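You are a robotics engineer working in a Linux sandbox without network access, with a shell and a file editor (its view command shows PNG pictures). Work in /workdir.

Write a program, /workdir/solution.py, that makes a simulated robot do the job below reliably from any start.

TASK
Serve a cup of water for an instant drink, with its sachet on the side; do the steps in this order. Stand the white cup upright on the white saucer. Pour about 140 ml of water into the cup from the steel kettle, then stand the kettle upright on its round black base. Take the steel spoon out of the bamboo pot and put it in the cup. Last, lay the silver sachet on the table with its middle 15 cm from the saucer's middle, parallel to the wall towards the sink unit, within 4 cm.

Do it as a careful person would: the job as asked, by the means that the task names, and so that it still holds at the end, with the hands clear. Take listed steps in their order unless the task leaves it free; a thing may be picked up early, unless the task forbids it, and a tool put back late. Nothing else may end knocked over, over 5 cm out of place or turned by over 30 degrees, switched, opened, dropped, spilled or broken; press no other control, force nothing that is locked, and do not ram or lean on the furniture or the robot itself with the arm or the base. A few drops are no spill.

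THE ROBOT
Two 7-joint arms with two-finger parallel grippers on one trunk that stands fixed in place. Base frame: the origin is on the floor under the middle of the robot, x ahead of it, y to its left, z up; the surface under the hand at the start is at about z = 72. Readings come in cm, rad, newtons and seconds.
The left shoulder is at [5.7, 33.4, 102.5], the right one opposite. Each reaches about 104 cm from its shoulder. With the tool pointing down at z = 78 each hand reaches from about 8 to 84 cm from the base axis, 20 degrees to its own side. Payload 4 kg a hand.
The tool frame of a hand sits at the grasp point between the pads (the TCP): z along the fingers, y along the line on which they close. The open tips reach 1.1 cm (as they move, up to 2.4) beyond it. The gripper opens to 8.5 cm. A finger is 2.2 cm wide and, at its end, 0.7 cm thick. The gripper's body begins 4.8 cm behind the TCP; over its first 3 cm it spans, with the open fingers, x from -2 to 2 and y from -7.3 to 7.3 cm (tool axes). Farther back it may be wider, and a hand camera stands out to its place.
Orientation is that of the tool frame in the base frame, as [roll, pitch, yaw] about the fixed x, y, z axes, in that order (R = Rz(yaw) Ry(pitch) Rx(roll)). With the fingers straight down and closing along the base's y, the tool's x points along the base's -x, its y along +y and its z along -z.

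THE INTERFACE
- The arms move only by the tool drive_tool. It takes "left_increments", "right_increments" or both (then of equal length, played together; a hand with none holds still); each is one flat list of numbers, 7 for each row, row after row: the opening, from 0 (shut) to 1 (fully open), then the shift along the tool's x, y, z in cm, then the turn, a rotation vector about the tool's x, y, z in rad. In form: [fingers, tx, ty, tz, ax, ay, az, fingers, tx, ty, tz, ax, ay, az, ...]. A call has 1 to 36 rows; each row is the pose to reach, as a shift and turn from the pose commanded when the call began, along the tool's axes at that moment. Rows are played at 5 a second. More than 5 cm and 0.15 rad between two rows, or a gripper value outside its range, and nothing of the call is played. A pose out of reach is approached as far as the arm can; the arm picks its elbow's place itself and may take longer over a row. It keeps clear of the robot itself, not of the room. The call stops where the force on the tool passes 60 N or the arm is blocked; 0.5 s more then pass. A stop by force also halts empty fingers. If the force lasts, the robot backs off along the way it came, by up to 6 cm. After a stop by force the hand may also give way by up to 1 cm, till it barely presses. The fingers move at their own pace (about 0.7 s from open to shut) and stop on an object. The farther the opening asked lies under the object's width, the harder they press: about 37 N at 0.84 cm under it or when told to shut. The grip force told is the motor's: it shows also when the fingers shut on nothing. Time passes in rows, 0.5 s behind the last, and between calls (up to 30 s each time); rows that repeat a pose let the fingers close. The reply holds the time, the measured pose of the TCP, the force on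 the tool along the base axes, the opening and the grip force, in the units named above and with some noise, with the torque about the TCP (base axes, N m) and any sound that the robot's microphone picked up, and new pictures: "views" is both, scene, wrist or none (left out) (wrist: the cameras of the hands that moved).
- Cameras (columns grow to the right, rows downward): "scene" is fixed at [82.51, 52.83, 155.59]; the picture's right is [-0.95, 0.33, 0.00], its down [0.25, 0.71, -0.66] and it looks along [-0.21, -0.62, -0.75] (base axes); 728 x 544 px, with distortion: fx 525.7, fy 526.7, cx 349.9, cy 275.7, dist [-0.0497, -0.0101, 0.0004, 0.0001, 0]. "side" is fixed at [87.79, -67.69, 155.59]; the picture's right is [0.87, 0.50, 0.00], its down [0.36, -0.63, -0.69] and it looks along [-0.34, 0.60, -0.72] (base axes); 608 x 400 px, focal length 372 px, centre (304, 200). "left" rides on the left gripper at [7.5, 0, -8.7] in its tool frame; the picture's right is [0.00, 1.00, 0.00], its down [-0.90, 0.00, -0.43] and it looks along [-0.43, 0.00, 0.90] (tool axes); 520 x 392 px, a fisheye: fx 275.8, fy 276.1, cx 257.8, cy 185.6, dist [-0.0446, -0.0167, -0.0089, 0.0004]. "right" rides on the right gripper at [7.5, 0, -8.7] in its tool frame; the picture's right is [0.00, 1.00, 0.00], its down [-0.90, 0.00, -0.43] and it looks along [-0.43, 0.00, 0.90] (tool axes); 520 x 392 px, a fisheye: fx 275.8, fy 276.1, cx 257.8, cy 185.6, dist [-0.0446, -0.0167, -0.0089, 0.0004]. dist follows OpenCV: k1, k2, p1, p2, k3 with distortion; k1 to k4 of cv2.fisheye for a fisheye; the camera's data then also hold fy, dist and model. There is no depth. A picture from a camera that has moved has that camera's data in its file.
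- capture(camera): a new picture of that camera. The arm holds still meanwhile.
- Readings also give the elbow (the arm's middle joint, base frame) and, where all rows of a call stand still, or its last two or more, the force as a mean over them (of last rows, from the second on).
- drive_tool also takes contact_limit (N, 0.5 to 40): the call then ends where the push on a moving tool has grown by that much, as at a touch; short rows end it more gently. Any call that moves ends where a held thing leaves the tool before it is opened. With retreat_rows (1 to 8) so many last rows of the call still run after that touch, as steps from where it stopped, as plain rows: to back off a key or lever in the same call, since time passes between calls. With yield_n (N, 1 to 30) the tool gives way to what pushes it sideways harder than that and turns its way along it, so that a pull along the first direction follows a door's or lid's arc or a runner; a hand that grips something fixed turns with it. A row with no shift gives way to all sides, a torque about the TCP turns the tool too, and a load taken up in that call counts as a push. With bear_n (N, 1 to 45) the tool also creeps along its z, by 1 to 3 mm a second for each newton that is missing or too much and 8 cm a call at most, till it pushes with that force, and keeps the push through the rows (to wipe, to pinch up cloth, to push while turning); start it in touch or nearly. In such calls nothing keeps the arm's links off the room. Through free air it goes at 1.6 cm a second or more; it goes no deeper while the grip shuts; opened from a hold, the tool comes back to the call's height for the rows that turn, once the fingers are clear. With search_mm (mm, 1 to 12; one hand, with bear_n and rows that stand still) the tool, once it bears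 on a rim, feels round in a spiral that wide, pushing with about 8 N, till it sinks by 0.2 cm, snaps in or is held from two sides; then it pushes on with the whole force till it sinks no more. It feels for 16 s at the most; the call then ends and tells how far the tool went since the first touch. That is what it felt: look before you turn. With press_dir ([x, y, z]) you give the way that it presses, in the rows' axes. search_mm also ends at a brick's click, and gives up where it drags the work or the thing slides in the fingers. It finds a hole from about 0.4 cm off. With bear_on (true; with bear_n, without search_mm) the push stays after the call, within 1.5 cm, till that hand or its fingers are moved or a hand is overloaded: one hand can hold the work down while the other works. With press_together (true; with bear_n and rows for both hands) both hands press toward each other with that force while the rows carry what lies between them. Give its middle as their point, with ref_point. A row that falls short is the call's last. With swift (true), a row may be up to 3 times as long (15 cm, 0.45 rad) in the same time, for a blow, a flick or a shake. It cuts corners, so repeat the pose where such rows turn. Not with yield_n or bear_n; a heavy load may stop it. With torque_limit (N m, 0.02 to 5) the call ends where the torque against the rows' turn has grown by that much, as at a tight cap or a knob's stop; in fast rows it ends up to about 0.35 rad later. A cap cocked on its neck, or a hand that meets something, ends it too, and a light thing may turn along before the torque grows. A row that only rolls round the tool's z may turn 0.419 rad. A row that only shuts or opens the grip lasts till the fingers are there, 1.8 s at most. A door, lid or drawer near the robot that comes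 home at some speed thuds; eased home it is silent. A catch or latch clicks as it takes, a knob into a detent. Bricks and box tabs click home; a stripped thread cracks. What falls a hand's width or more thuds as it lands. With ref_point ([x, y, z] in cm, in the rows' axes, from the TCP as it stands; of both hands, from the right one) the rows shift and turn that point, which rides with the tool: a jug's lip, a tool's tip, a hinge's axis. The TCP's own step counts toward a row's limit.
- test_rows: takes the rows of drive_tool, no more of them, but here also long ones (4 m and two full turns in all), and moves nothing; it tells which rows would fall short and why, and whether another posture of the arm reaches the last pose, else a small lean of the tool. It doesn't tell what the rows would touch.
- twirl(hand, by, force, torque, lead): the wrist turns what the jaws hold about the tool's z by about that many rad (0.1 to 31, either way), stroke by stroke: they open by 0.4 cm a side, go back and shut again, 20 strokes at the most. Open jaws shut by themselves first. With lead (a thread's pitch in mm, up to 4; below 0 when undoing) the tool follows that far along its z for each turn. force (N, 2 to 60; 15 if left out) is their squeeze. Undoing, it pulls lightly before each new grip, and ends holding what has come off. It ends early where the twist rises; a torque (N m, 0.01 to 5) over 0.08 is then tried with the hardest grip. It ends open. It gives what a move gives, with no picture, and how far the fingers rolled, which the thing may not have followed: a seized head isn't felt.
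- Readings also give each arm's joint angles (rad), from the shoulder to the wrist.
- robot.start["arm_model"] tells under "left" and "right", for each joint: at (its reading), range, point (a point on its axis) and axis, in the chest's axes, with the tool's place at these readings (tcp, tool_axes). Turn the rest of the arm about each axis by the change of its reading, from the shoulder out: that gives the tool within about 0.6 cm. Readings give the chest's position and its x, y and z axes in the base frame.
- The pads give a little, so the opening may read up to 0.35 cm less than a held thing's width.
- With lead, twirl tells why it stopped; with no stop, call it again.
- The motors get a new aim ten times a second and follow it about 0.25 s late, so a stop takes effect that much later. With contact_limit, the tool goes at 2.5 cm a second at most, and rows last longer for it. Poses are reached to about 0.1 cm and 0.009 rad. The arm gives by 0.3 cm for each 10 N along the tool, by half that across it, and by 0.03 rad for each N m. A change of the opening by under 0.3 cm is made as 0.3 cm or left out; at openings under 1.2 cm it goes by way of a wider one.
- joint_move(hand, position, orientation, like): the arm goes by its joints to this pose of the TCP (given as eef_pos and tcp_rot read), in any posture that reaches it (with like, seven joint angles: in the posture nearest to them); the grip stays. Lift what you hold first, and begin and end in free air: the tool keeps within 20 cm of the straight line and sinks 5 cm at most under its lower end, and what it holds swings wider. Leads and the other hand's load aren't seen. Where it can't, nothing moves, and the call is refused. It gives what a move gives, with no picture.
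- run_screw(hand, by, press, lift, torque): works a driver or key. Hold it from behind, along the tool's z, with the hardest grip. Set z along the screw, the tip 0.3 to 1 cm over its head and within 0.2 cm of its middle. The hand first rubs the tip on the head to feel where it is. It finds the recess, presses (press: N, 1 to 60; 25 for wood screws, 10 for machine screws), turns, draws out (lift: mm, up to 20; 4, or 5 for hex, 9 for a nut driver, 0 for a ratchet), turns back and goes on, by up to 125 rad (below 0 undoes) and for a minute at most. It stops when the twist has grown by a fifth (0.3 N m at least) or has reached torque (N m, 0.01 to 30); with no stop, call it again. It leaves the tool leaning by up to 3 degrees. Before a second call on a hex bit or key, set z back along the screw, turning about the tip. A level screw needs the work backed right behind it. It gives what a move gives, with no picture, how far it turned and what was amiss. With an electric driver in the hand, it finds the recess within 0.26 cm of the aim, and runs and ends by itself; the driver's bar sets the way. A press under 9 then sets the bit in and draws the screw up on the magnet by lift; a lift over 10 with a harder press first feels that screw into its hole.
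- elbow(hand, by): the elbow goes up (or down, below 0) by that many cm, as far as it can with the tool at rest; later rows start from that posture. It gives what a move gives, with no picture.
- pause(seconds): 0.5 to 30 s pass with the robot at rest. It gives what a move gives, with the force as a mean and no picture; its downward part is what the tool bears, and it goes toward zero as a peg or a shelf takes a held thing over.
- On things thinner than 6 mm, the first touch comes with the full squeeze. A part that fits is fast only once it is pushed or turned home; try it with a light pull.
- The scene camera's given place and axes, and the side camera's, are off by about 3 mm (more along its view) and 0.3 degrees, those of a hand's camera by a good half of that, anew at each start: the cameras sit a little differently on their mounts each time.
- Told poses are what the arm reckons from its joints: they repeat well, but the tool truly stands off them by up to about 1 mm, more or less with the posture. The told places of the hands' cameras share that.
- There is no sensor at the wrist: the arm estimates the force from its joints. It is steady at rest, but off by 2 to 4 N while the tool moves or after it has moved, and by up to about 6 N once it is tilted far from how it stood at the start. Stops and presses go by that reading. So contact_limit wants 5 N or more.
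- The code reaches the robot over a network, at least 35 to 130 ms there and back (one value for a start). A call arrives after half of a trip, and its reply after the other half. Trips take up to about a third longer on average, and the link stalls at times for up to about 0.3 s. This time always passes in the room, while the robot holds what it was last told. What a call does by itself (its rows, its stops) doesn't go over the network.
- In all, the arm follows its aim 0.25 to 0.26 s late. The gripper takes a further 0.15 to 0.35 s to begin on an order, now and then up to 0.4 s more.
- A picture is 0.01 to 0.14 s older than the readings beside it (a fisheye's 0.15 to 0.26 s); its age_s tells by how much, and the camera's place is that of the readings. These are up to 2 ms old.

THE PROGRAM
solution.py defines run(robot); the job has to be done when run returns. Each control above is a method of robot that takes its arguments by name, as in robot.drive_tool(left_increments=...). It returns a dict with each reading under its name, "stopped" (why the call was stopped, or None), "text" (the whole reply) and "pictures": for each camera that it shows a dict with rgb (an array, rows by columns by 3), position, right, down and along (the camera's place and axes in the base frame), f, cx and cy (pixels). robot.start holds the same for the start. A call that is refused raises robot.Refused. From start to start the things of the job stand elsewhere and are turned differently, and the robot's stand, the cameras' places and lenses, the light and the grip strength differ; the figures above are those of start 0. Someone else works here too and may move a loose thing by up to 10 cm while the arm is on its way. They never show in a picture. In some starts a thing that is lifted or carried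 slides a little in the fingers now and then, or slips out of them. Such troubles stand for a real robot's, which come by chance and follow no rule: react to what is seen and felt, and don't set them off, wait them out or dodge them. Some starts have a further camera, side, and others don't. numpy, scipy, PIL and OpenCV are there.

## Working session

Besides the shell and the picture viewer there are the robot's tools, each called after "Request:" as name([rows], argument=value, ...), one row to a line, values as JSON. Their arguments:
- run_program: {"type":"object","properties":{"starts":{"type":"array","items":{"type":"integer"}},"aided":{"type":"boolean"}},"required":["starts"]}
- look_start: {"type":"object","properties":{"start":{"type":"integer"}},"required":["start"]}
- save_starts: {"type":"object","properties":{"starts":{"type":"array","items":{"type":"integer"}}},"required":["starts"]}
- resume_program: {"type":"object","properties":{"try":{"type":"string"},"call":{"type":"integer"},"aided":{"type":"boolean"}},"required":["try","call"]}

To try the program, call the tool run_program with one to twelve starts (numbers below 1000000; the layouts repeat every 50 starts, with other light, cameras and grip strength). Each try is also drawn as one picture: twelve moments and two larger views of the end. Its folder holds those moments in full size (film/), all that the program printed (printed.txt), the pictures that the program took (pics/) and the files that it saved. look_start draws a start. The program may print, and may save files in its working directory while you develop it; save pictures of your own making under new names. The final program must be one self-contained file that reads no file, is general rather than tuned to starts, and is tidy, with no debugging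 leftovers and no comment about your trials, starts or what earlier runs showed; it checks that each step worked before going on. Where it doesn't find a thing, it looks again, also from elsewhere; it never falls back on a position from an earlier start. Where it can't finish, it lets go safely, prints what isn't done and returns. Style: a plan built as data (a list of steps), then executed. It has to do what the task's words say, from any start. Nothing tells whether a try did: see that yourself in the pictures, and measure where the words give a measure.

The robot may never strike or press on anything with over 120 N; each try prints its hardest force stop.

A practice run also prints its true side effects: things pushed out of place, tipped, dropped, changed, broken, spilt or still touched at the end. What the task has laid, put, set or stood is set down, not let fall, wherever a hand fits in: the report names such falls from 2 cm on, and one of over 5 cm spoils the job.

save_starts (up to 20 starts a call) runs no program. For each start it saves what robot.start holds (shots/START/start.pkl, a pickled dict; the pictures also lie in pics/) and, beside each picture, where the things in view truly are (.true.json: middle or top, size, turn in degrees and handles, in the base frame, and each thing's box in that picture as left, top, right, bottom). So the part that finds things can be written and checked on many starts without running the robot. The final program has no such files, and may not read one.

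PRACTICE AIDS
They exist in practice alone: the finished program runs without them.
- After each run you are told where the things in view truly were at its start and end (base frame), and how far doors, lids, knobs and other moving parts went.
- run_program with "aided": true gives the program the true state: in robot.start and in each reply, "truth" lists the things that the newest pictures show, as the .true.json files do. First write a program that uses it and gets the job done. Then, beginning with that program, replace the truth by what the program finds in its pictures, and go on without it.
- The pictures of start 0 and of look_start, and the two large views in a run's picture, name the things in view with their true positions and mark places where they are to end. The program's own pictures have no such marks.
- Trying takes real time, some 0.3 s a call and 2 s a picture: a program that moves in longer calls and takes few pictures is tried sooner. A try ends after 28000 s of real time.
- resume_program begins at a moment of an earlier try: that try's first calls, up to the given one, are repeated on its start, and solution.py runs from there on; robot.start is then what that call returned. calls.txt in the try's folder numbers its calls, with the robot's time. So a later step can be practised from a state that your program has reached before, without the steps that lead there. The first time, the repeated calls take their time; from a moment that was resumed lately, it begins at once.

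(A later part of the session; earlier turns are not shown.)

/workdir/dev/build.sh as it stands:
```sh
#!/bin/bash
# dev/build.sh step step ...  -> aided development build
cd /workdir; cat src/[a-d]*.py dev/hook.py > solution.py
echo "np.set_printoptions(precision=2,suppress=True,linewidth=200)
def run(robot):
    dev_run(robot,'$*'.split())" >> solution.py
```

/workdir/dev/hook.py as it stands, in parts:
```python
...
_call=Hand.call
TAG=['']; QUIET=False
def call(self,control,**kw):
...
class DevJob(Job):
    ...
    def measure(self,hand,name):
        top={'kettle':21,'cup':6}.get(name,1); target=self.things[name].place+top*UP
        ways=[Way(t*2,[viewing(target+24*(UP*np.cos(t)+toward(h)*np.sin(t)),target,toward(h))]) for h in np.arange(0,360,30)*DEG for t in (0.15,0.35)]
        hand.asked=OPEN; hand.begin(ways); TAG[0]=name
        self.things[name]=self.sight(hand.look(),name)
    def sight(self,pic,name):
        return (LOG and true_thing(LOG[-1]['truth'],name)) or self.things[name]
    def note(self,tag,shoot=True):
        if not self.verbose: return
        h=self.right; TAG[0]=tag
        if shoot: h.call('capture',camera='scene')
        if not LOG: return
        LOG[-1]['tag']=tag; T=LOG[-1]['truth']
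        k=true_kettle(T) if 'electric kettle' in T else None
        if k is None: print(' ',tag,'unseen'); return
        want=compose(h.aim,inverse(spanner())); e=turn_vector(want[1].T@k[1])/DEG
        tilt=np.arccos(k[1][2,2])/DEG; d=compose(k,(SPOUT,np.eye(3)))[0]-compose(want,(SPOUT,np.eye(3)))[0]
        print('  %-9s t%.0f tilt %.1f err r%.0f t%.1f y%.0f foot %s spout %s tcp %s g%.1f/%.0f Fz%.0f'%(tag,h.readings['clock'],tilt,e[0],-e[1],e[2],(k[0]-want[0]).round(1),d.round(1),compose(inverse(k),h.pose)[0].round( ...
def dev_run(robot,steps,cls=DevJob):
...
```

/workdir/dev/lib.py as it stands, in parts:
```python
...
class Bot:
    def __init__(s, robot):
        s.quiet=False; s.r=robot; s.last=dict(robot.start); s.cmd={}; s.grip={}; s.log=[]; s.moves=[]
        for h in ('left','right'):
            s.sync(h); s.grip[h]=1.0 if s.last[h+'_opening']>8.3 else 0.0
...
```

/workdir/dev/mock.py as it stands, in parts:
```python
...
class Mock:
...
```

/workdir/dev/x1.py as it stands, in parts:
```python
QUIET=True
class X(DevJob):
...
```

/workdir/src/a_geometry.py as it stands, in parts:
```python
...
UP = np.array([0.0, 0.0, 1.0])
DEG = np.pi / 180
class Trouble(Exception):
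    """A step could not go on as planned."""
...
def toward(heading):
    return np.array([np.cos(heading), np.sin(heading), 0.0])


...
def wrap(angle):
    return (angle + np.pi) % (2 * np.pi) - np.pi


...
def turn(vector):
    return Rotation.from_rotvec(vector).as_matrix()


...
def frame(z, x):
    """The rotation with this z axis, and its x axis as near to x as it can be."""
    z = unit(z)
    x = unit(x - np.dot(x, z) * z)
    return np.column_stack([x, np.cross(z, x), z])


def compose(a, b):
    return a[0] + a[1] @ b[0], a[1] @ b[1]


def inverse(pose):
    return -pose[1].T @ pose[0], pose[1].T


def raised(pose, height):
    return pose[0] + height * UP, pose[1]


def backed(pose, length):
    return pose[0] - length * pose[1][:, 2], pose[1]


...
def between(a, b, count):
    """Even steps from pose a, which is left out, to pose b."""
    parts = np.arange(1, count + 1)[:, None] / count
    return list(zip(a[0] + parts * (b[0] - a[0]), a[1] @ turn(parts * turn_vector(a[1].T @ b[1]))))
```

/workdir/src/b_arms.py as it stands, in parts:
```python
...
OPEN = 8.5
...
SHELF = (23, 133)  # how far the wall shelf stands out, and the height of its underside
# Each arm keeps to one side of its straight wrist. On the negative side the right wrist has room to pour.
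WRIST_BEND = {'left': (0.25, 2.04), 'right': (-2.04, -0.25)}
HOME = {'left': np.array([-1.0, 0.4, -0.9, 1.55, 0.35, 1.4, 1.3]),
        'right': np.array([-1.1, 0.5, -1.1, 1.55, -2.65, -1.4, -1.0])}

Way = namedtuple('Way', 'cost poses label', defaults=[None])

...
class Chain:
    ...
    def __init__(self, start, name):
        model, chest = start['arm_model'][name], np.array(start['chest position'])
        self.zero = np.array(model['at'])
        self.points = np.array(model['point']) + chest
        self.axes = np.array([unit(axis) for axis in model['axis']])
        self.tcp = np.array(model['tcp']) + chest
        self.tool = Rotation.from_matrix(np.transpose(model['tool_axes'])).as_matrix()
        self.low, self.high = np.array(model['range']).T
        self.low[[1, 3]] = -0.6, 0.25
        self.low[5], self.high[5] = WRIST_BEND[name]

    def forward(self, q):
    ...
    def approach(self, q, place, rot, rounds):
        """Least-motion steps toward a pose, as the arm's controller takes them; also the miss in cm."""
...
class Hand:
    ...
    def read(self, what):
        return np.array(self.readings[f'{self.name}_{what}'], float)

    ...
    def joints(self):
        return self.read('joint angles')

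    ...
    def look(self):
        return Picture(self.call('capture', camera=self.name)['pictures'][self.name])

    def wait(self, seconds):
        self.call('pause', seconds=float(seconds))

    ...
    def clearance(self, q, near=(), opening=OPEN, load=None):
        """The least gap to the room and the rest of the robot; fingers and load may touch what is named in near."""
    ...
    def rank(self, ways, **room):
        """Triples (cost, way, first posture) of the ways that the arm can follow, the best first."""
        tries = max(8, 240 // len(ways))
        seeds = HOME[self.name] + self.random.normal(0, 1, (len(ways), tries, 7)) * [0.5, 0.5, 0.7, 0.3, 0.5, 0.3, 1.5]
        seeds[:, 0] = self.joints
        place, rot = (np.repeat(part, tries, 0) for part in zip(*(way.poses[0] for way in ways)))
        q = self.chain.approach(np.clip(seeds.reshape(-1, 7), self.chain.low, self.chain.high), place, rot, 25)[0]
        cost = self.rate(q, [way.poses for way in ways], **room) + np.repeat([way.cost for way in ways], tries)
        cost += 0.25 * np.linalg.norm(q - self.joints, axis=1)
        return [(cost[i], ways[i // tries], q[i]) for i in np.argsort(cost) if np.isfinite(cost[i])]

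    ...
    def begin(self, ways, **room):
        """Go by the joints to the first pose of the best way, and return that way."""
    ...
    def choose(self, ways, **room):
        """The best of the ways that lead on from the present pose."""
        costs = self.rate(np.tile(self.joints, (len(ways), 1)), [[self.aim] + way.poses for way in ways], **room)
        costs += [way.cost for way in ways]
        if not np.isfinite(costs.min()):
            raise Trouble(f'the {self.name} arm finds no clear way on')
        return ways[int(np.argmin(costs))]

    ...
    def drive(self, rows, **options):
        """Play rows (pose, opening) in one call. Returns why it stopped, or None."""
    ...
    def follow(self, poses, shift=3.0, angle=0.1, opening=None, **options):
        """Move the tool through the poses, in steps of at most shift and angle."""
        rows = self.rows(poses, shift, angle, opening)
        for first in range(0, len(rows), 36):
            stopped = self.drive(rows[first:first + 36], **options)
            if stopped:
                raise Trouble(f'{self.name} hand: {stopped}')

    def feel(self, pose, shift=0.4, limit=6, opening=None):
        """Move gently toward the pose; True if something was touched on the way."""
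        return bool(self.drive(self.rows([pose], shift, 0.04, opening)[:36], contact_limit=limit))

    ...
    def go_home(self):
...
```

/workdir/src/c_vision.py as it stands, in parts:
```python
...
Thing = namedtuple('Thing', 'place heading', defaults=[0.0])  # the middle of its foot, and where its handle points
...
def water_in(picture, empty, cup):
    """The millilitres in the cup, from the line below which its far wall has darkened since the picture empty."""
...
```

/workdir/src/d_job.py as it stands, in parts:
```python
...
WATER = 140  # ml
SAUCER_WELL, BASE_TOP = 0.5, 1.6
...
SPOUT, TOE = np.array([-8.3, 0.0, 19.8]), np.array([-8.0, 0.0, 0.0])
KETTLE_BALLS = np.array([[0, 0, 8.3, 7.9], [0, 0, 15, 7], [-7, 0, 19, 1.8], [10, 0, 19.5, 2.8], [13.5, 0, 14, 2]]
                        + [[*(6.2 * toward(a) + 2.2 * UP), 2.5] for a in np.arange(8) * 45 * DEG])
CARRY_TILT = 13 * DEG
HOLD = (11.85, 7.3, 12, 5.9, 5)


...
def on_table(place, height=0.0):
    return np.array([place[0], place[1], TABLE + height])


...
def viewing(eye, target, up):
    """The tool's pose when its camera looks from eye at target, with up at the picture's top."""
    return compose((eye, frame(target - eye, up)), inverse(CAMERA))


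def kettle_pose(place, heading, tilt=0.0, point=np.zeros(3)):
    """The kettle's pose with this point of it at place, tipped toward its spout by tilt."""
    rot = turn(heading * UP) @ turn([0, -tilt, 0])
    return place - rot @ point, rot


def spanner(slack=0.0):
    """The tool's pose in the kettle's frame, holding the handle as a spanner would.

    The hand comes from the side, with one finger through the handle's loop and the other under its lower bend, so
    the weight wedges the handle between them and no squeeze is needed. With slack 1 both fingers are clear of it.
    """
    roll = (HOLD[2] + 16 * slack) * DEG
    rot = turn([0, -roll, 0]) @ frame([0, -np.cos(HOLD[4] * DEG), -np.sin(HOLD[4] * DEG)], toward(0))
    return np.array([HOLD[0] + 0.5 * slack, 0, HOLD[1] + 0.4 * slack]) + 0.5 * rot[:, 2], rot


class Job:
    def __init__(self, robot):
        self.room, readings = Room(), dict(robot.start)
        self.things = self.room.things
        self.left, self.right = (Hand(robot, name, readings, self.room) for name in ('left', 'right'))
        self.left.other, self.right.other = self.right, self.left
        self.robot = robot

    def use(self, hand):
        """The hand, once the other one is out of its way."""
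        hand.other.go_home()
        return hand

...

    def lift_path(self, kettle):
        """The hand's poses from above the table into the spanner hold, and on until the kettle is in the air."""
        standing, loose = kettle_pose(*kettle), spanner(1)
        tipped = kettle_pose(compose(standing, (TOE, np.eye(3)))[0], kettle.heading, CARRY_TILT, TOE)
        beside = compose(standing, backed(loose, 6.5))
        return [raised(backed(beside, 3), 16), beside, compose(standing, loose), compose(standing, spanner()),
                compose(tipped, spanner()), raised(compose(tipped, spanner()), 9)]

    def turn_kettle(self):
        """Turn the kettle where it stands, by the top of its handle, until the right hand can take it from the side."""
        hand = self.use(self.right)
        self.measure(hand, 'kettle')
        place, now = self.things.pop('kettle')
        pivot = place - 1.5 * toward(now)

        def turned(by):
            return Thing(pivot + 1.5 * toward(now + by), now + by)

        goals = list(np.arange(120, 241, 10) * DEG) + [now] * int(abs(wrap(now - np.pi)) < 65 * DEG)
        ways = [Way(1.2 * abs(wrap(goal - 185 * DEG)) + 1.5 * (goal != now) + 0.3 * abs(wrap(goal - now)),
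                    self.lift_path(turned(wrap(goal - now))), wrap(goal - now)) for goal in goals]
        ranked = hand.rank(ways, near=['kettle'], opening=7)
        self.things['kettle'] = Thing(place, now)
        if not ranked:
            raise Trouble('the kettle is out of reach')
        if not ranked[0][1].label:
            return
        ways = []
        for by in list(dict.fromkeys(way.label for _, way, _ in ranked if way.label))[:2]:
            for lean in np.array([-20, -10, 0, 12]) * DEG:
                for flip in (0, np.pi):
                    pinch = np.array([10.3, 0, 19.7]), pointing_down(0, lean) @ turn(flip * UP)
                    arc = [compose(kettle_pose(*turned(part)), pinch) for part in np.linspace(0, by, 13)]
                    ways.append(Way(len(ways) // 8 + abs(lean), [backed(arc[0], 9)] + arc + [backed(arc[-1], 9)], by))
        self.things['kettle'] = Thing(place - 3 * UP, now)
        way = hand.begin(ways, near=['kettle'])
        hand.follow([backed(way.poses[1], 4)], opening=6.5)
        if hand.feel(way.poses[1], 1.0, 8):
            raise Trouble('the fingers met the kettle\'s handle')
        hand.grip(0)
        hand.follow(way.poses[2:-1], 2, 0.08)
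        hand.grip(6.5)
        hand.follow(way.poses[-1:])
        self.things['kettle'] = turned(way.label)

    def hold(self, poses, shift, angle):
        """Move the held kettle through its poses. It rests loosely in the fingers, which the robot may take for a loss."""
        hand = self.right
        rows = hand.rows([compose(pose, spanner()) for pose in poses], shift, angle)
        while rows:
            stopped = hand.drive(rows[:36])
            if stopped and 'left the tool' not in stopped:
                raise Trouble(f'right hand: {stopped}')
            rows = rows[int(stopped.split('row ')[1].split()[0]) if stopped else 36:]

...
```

```bash
cd /workdir
python3 - <<'E'
s=open('src/d_job.py').read()
a=s.index('def spanner('); b=s.index('class Job:')
s=s[:a]+'''def handle_hold(roll=WEDGE, opening=OPEN):
    """The tool's pose in the kettle's frame when it comes from the side, one finger's edge at the loop's CROOK.

    At the roll WEDGE the other finger of the wide-open hand is under the handle's lower bend: the weight wedges the
    handle between the two as in a spanner, so no squeeze is needed. At the roll PINCH the pads lie flat on the handle.
    """
    rot = turn([0, -roll, 0]) @ frame([0, -1, 0], toward(0))
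    return CROOK + rot @ [-1.1, -opening / 2, 0.8 - 1.25 * (1 - (opening / OPEN) ** 2.5)], rot


'''+s[b:]
s=s.replace("HOLD = (11.85, 7.3, 12, 5.9, 5)\n","""CROOK = np.array([12.55, 0.0, 15.0])
WEDGE, PINCH, HANGING = 19.7 * DEG, 92 * DEG, 59 * DEG
HANDLE_WIDTH = 2.4
ROLLS, ROLL_OPENINGS = np.array([27, 30, 45, 60, 75, 95]) * DEG, [OPEN, 8.0, 6.2, 5.0, 4.2, 3.5]
""")
a=s.index('    def lift_path'); b=s.index('    def turn_kettle')
s=s[:a]+'''    def lift_path(self, kettle):
        """The hand's poses from above the table into the wedged hold, and on until the kettle is in the air."""
        standing, hold = kettle_pose(*kettle), handle_hold()
        loose = hold[0] + [0.1, 0, -0.3], turn([0, -13 * DEG, 0]) @ hold[1]
        tipped = kettle_pose(compose(standing, (TOE, np.eye(3)))[0], kettle.heading, CARRY_TILT, TOE)
        beside = compose(standing, backed(loose, 6.5))
        return [raised(backed(beside, 3), 14), beside, compose(standing, loose), compose(standing, hold),
                compose(tipped, hold), raised(compose(tipped, hold), 9)]

'''+s[b:]
a=s.index('    def hold(self'); 
s=s[:a]+'''    def bear(self, rows):
        """Play rows with the kettle in the hand. It rests loosely there, which the robot may take for a loss."""
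        while rows:
            stopped = self.right.drive(rows[:36])
            if stopped and 'left the tool' not in stopped:
                raise Trouble(f'right hand: {stopped}')
            row = int(stopped.split('row ')[1].split()[0]) if stopped else 36
            rows = rows[min(row, max(1, len(rows) - 1)) if stopped else 36:]

    def carry(self, poses, shift, angle):
        """Move the kettle through its poses in the present hold."""
        self.bear(self.right.rows([compose(pose, self.hold) for pose in poses], shift, angle))

    def change_hold(self, kettle, to_pinch):
        """Roll the hand about the finger that the balanced kettle hangs on, from the wedge to the pinch or back."""
        rolls = np.linspace(WEDGE, PINCH, 22)
        holds = [(handle_hold(roll, opening), opening) for roll, opening in zip(rolls, np.interp(rolls, ROLLS, ROLL_OPENINGS))]
        pinch = handle_hold(PINCH, HANDLE_WIDTH)
        holds += [(handle_hold(PINCH, opening), opening) for opening in (3.2, 2.8, HANDLE_WIDTH)]
        holds += [(pinch, opening) for opening in (2.0, 1.6, 1.2, 1.2)]
        holds = holds if to_pinch else holds[::-1]
        for i in range(0,len(holds),5):
            self.bear([(compose(kettle, hold), opening) for hold, opening in holds[i:i+5]])
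            self.hold=holds[i:i+5][-1][0]; self.note('roll')
        self.hold = holds[-1][0]

    def take_kettle(self):
        hand = self.use(self.right)
        self.measure(hand, 'kettle')
        kettle = self.things['kettle']
        _, beside, inside, seated, tipped, lifted = hand.begin([Way(0, self.lift_path(kettle))], near=['kettle']).poses
        hand.follow([beside], opening=OPEN)
        if hand.feel(inside, 0.8, 7):
            raise Trouble('the fingers met the kettle\\'s handle')
        self.hold = handle_hold()
        self.bear(hand.rows([seated], 1, 0.04))
        self.bear(hand.rows([tipped], 0.7, 0.03))
        self.bear(hand.rows([lifted], 1.5, 0.03))
        del self.things['kettle']
        to_kettle = inverse(self.hold)
        hand.load = np.c_[KETTLE_BALLS[:, :3] @ to_kettle[1].T + to_kettle[0], KETTLE_BALLS[:, 3]]
        self.note('lift')

    def pouring(self, heading, tilt):
        """The kettle's pose at this tilt, with its spout over the cup and its foot clear of the table."""
        early = np.clip((45 * DEG - tilt) / (30 * DEG), 0, 1)
        spout = self.things['cup'].place + (1.3 + 4 * early) * toward(heading)
        return kettle_pose(on_table(spout, max(10, SPOUT[2] * np.cos(tilt) + 3 + 6 * early)), heading, tilt, SPOUT)

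    def pour(self):
        hand, cup = self.right, self.things['cup'].place
        tilts = np.array([CARRY_TILT, 30 * DEG, 45 * DEG, HANGING])
        ways = []
        for h in np.arange(130, 271, 10) * DEG:
            poses = [compose(self.pouring(h, tilt), self.hold) for tilt in tilts]
            poses += [compose(self.pouring(h, tilt), handle_hold(PINCH, HANDLE_WIDTH)) for tilt in (HANGING, 80 * DEG)]
            ways.append(Way(0.5 * abs(h - 200 * DEG), poses, h))
        heading = hand.choose(ways, near=['cup', 'saucer'], load=np.zeros((0, 4))).label
        self.carry([self.pouring(heading, tilt) for tilt in tilts[:2]], 2, 0.06)
        views = [Way(abs(abs(wrap(side - heading)) - 110 * DEG), [viewing(cup + 16 * toward(side) + 22 * UP, cup + 6 * UP, UP)])
                 for side in np.arange(-180, 180, 15) * DEG if abs(wrap(side - heading)) > 70 * DEG]
        self.left.begin(views)
        self.left.wait(0.5)
        empty = self.left.look()
        cup = self.sight(empty, 'cup').place
        tilt, water = HANGING, 0
        self.carry([self.pouring(heading, 45 * DEG), self.pouring(heading, tilt)], 1.5, 0.04)
        self.note('hang')
        self.change_hold(self.pouring(heading, tilt), True)
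        while water < WATER - 6 and tilt < 84 * DEG:
            before, water = water, water_in(self.left.look(), empty, cup)
            self.note('%.1f:%.0f' % (tilt / DEG, water), False)
            if water - before > 4:
                hand.wait(0.7)
            elif water < WATER - 6:
                tilt += DEG * (np.clip((WATER - water) / 45, 0.4, 2) if water else 1.5)
                self.carry([self.pouring(heading, tilt)], 1, 0.015)
        self.carry([self.pouring(heading, HANGING)], 1.5, 0.05)
        self.change_hold(self.pouring(heading, HANGING), False)
        self.carry([self.pouring(heading, tilt) for tilt in tilts[2::-1]], 1.5, 0.05)
        self.water = water_in(self.left.look(), empty, cup)
        self.note('back %.0f' % self.water)
        self.left.go_home()

    def kettle_to_base(self):
        hand, base = self.right, on_table(self.things['base'].place, BASE_TOP)
        ways = [Way(0, self.lift_path(Thing(base, h))[::-1], h) for h in np.arange(70, 231, 10) * DEG]
        way = hand.choose(ways, near=['base', 'sachet'], load=np.zeros((0, 4)))
        over, tipped, seated, inside, beside, clear = way.poses
        self.bear(hand.rows([over], 2.5, 0.06))
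        self.note('over')
        self.bear(hand.rows([tipped], 1, 0.03))
        self.note('toe')
        self.bear(hand.rows([seated], 0.7, 0.03))
        self.note('down')
        hand.load = np.zeros((0, 4))
        self.bear(hand.rows([inside], 1, 0.04))
        self.bear(hand.rows([beside], 1, 0.04))
        hand.follow([clear])
        self.things['kettle'] = Thing(base, way.label)


'''
s=s.replace("near=['kettle'], opening=7)","near=['kettle'])")
open('src/d_job.py','w').write(s)
s=open('dev/hook.py').read()
s=s.replace("inverse(spanner())","inverse(self.hold)").replace("QUIET=False","QUIET=True")
s=s.replace("""        print('  %-9s t%.0f tilt""","""        C=compose(compose(inverse(k),h.pose),(np.array([1.1,h.opening/2,0]),np.eye(3)))[0]
        print('  %-8s t%.0f tilt %.1f r%.0f t%.1f y%.0f sp %s crook %s g%.1f/%.0f'%(tag,h.readings['clock'],tilt,e[0],-e[1],e[2],d.round(1),C.round(1),h.opening,h.read('gripper_force'))); return
        print('  %-9s t%.0f tilt""")
s=s.replace("if shoot: h.call('capture',camera='scene')","if shoot: h.call('capture',camera='right')")
open('dev/hook.py','w').write(s)
exec(open('src/a_geometry.py').read()+open('src/b_arms.py').read()+open('src/c_vision.py').read()+open('src/d_job.py').read())
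print(handle_hold(), handle_hold(PINCH,2.4))
E
export OMP_NUM_THREADS=1; python3 dev/mock.py '[1,19,20]' survey cup_to_saucer turn_kettle take_kettle pour kettle_to_base; dev/build.sh survey cup_to_saucer turn_kettle take_kettle pour kettle_to_base
```

```text
(array([12.94703725, -0.8       , 10.6279454 ]), array([[ 0.94147054, -0.33709526,  0.        ],
       [ 0.        ,  0.        , -1.        ],
       [ 0.33709526,  0.94147054,  0.        ]])) (array([13.78765844,  0.39704697, 13.94254949]), array([[-0.0348995 , -0.99939083,  0.        ],
       [ 0.        ,  0.        , -1.        ],
       [ 0.99939083, -0.0348995 ,  0.        ]]))
1: -140 TROUBLE in pour the right arm finds no clear way on
sim 92 (jm 23) cpu 1 
19: 200 TROUBLE in pour right hand: fell short
sim 96 (jm 14) cpu 1 
20: -67 200 TROUBLE in pour right hand: fell short
sim 127 (jm 19) cpu 1 
bad [1, 19, 20]
```

```bash
cd /workdir; cat > /tmp/d.py <<'E'
import sys; sys.argv=['x']; __name__='m'
exec(open('/workdir/dev/mock.py').read())
for i in (1,19):
    m=Mock(i); job,ok=dev_run(m,'survey cup_to_saucer turn_kettle take_kettle'.split()); print(job.right.joints)
    c=job.right.chain
    for h in (170,200,230):
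        q=job.right.joints[None]; last=job.right.aim; H=h*DEG
        for pose in [compose(job.pouring(H,t*DEG),job.hold) for t in (13,45,59)]+[compose(job.pouring(H,t*DEG),handle_hold(PINCH,2.4)) for t in (59,80)]:
            for p in between(last,pose,10): q,e=c.approach(q,*p,3)
            last=pose; print(h,q[0],e,job.right.clearance(q,near=['cup'],load=np.zeros((0,4))))
E
python3 /tmp/d.py
```

```text
-140 [-1.54  1.83 -1.64  1.7  -2.9  -1.6  -0.67]
170 [-1.69  2.2  -1.23  2.53 -1.53 -0.86 -1.52] [30.36] [0.72]
170 [-1.01  2.2  -1.38  2.53 -0.93 -0.39 -2.81] [12.23] [0.74]
170 [-0.93  2.2  -1.64  2.53 -1.12 -0.53 -3.03] [10.39] [0.75]
170 [-1.33  1.76 -1.49  2.53 -2.56 -0.25 -3.05] [10.6] [10.49]
170 [-1.36  1.68 -1.61  2.53 -2.67 -0.25 -3.05] [14.89] [10.59]
200 [-1.4   1.9  -1.46  2.48 -2.69 -0.86 -0.83] [0.] [-0.17]
200 [-1.23  1.72 -1.42  2.38 -2.92 -0.76 -1.14] [0.] [7.5]
200 [-1.16  1.64 -1.42  2.32 -3.05 -0.74 -1.28] [0.] [10.19]
200 [-1.13  1.64 -1.53  2.25 -3.05 -0.8  -2.65] [0.] [11.98]
200 [-0.98  1.64 -1.58  2.07 -3.05 -0.84 -3.05] [0.46] [18.2]
230 [-1.07  1.82 -1.6   1.83 -2.92 -1.7  -0.66] [0.] [8.41]
230 [-0.94  1.63 -1.44  1.76 -3.05 -1.61 -1.02] [0.] [11.28]
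230 [-0.88  1.65 -1.5   1.72 -3.05 -1.6  -1.32] [0.] [13.29]
230 [-0.82  1.66 -1.6   1.64 -3.05 -1.62 -2.68] [0.] [18.01]
230 [-0.65  1.65 -1.63  1.49 -3.05 -1.61 -3.05] [0.85] [20.99]
[-1.05  1.74 -1.62  1.17 -2.97 -1.64 -0.55]
170 [ 0.17  2.2  -1.86  2.26 -0.1  -0.97 -2.98] [0.] [0.75]
170 [ 0.16  2.2  -2.23  2.07 -0.62 -0.89 -3.05] [5.49] [0.65]
170 [ 0.16  2.2  -2.37  1.94 -0.84 -0.87 -3.05] [7.56] [0.6]
170 [ 0.85  2.2  -3.05  1.11 -0.88 -1.25 -3.05] [38.04] [0.29]
170 [-0.3   1.67 -1.61  1.53 -2.99 -0.25 -3.05] [13.65] [11.14]
200 [-0.46  1.78 -1.5   2.06 -2.83 -0.31 -0.67] [0.] [17.03]
200 [-0.41  1.7  -1.5   1.89 -3.05 -0.43 -1.07] [0.] [18.52]
200 [-0.38  1.68 -1.53  1.8  -3.05 -0.49 -1.34] [0.] [19.28]
200 [-0.37  1.64 -1.57  1.72 -3.05 -0.57 -2.66] [0.] [22.05]
200 [-0.27  1.62 -1.61  1.46 -3.05 -0.74 -3.05] [0.] [19.48]
230 [-0.38  1.74 -1.6   1.33 -2.97 -1.5  -0.56] [0.] [18.42]
230 [-0.25  1.68 -1.56  1.14 -3.05 -1.55 -1.07] [0.] [18.52]
230 [-0.18  1.66 -1.58  1.03 -3.05 -1.59 -1.34] [0.] [19.28]
230 [-0.11  1.64 -1.63  0.88 -3.05 -1.67 -2.64] [0.] [21.79]
230 [ 0.15  1.6  -1.66  0.41 -3.05 -1.89 -3.01] [0.] [16.34]
```

```bash
cd /workdir; python3 - <<'E'
s=open('src/b_arms.py').read()
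a=s.index("# Each arm keeps to one side"); b=s.index("Way = namedtuple")
s=s[:a]+"HOME = np.array([-1.0, 0.4, -0.9, 1.55, 0.35, 1.4, 1.3])  # joint angles with the hand high and to its own side\n\n"+s[b:]
s=s.replace("""        self.low[[1, 3]] = -0.6, 0.25
        self.low[5], self.high[5] = WRIST_BEND[name]
""","""        self.low[[1, 3, 5]] = -0.6, 0.25, 0.2  # keep away from a straight elbow and a straight wrist
""").replace("HOME[self.name]","HOME")
s=s.replace("seeds = HOME + self.random.normal(0, 1, (len(ways), tries, 7)) * [0.5, 0.5, 0.7, 0.3, 0.5, 0.3, 1.5]",
"seeds = self.random.uniform([-1.6, 0.1, -2.0, 0.8, -1, 0.8, -2.7], [0.6, 1.8, 0.6, 2.0, 1, 1.8, 2.7], (len(ways), tries, 7))")
open('src/b_arms.py','w').write(s)
s=open('dev/mock.py').read().replace("in HOME","in ('left','right')"); open('dev/mock.py','w').write(s)
s=open('src/d_job.py').read()
s=s.replace("[:2]:\n            for lean","[:3]:\n            for lean")
open('src/d_job.py','w').write(s)
E
export OMP_NUM_THREADS=1; python3 dev/mock.py 'range(50)' survey cup_to_saucer turn_kettle take_kettle pour kettle_to_base | cut -c1-100 | awk '{printf "%s | ", $0} NR%3==0 {print ""}'
```

```text
0: -66 TROUBLE in pour the right arm finds no clear way on | sim 73 (jm 9) cpu 1  | 1: -150 TROUBLE in pour the right arm finds no clear way on | 
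sim 77 (jm 13) cpu 1  | 2: 126 230 140 sim 155 (jm 23) cpu 2 kettle 140 | 3: -47 TROUBLE in pour the right arm finds no clear way on | 
sim 73 (jm 9) cpu 1  | 4: 127 200 140 sim 139 (jm 7) cpu 2 kettle 140 | 5: 116 200 150 sim 146 (jm 18) cpu 2 kettle 150 | 
6: -127 TROUBLE in pour the right arm finds no clear way on | sim 79 (jm 10) cpu 1  | 7: 156 240 150 sim 144 (jm 6) cpu 2 kettle 150 | 
8: 160 200 140 sim 142 (jm 2) cpu 2 kettle 140 | 9: -146 TROUBLE in pour the right arm finds no clear way on | sim 85 (jm 10) cpu 1  | 
10: 111 200 130 sim 151 (jm 4) cpu 2 kettle 130 | 11: TROUBLE in pour the right arm finds no clear way on | sim 59 (jm 7) cpu 1  | 
12: TROUBLE in pour the right arm finds no clear way on | sim 66 (jm 6) cpu 1  | 13: 200 150 sim 133 (jm 14) cpu 2 kettle 150 | 
14: 79 210 140 sim 137 (jm 9) cpu 2 kettle 140 | 15: -179 TROUBLE in pour the right arm finds no clear way on | sim 83 (jm 19) cpu 1  | 
16: -165 TROUBLE in pour the right arm finds no clear way on | sim 81 (jm 8) cpu 2  | 17: -90 TROUBLE in pour the right arm finds no clear way on | 
sim 74 (jm 3) cpu 1  | 18: -22 TROUBLE in pour the right arm finds no clear way on | sim 81 (jm 22) cpu 1  | 
19: 210 140 sim 119 (jm 5) cpu 1 kettle 140 | 20: -87 140 80 sim 150 (jm 7) cpu 2 kettle 80 | 21: 48 210 150 sim 136 (jm 7) cpu 2 kettle 150 | 
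22: -31 TROUBLE in pour the right arm finds no clear way on | sim 74 (jm 3) cpu 1  | 23: 137 TROUBLE in pour the right arm finds no clear way on | 
sim 96 (jm 18) cpu 1  | 24: 133 210 170 sim 144 (jm 11) cpu 2 kettle 170 | 25: -156 TROUBLE in pour the right arm finds no clear way on | 
sim 76 (jm 8) cpu 1  | 26: -74 TROUBLE in pour the right arm finds no clear way on | sim 74 (jm 8) cpu 1  | 
27: 140 TROUBLE in pour right hand: fell short | sim 99 (jm 9) cpu 1  | 28: 121 200 150 sim 152 (jm 17) cpu 2 kettle 150 | 
29: TROUBLE in pour the right arm finds no clear way on | sim 64 (jm 9) cpu 1  | 30: -162 130 TROUBLE in pour the left arm finds no clear way | 
sim 78 (jm 6) cpu 1  | 31: 59 200 140 sim 143 (jm 21) cpu 2 kettle 140 | 32: 49 200 140 sim 135 (jm 13) cpu 2 kettle 140 | 
33: -30 TROUBLE in pour the right arm finds no clear way on | sim 76 (jm 10) cpu 1  | 34: 123 200 140 sim 137 (jm 6) cpu 2 kettle 140 | 
35: 130 210 150 sim 136 (jm 10) cpu 2 kettle 150 | 36: 130 TROUBLE in pour the left arm finds no clear way | sim 72 (jm 8) cpu 1  | 
37: -179 TROUBLE in pour the right arm finds no clear way on | sim 77 (jm 5) cpu 1  | 38: 52 210 140 sim 136 (jm 9) cpu 2 kettle 140 | 
39: 88 210 150 sim 146 (jm 10) cpu 2 kettle 150 | 40: -111 TROUBLE in pour the right arm finds no clear way on | sim 84 (jm 16) cpu 1  | 
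41: -140 TROUBLE in pour the right arm finds no clear way on | sim 77 (jm 7) cpu 1  | 42: -63 130 TROUBLE in pour the left arm finds no clear way | 
sim 79 (jm 8) cpu 1  | 43: 58 230 160 sim 139 (jm 14) cpu 2 kettle 160 | 44: -41 TROUBLE in pour the right arm finds no clear way on | 
sim 79 (jm 19) cpu 1  | 45: -124 TROUBLE in pour the right arm finds no clear way on | sim 73 (jm 7) cpu 1  | 
46: -167 TROUBLE in pour the right arm finds no clear way on | sim 80 (jm 7) cpu 1  | 47: -138 TROUBLE in pour the right arm finds no clear way on | 
sim 82 (jm 8) cpu 1  | 48: -53 TROUBLE in pour the right arm finds no clear way on | sim 68 (jm 12) cpu 1  | 
49: -119 200 150 sim 148 (jm 17) cpu 2 kettle 150 | bad [0, 1, 3, 6, 9, 11, 12, 15, 16, 17, 18, 22, 23, 25, 26, 27, 29, 30, 33, 36, 37, 40, 41, 42, 44,  | 
```

```bash
cd /workdir && wc -l src/*.py dev/*.py && cat src/a_geometry.py
```

```text
   84 src/a_geometry.py
  268 src/b_arms.py
   59 src/c_vision.py
  253 src/d_job.py
   34 dev/cam.py
   33 dev/e1.py
   42 dev/e10.py
   53 dev/e11.py
   16 dev/e12.py
   35 dev/e2.py
   29 dev/e3.py
   30 dev/e4.py
   47 dev/e5.py
   25 dev/e6.py
   37 dev/e7.py
    4 dev/e8.py
   27 dev/e9.py
   75 dev/hook.py
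   16 dev/kin.py
  103 dev/lib.py
   49 dev/mock.py
   13 dev/mont.py
   14 dev/sheet.py
   11 dev/summ.py
   14 dev/t1.py
   10 dev/t2.py
   18 dev/t3.py
   26 dev/x1.py
 1425 total
"""Serve a cup of water on its saucer, with a spoon in it and a drink sachet beside it.

Lengths are in cm and angles in rad. A pose is a pair (place, rotation matrix) in the base frame.
"""
from collections import namedtuple

import cv2
import numpy as np
from scipy.optimize import least_squares
from scipy.spatial.transform import Rotation

TABLE = 72.0
UP = np.array([0.0, 0.0, 1.0])
DEG = np.pi / 180


class Trouble(Exception):
    """A step could not go on as planned."""


# ---------------------------------------------------------------- geometry

def unit(v):
    return np.asarray(v, float) / np.linalg.norm(v)


def toward(heading):
    return np.array([np.cos(heading), np.sin(heading), 0.0])


def heading_of(v):
    return np.arctan2(v[1], v[0])


def wrap(angle):
    return (angle + np.pi) % (2 * np.pi) - np.pi


def apart(a, b):
    return np.hypot(a[0] - b[0], a[1] - b[1])


def turn(vector):
    return Rotation.from_rotvec(vector).as_matrix()


def turn_vector(matrix):
    return Rotation.from_matrix(matrix).as_rotvec()


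def frame(z, x):
    """The rotation with this z axis, and its x axis as near to x as it can be."""
    z = unit(z)
    x = unit(x - np.dot(x, z) * z)
    return np.column_stack([x, np.cross(z, x), z])


def compose(a, b):
    return a[0] + a[1] @ b[0], a[1] @ b[1]


def inverse(pose):
    return -pose[1].T @ pose[0], pose[1].T


def raised(pose, height):
    return pose[0] + height * UP, pose[1]


def backed(pose, length):
    return pose[0] - length * pose[1][:, 2], pose[1]


def steps_between(a, b, shift, angle):
    return max(1, int(np.ceil(max(np.linalg.norm(b[0] - a[0]) / shift,
                                  np.linalg.norm(turn_vector(a[1].T @ b[1])) / angle) - 1e-6)))


def between(a, b, count):
    """Even steps from pose a, which is left out, to pose b."""
    parts = np.arange(1, count + 1)[:, None] / count
    return list(zip(a[0] + parts * (b[0] - a[0]), a[1] @ turn(parts * turn_vector(a[1].T @ b[1]))))
```

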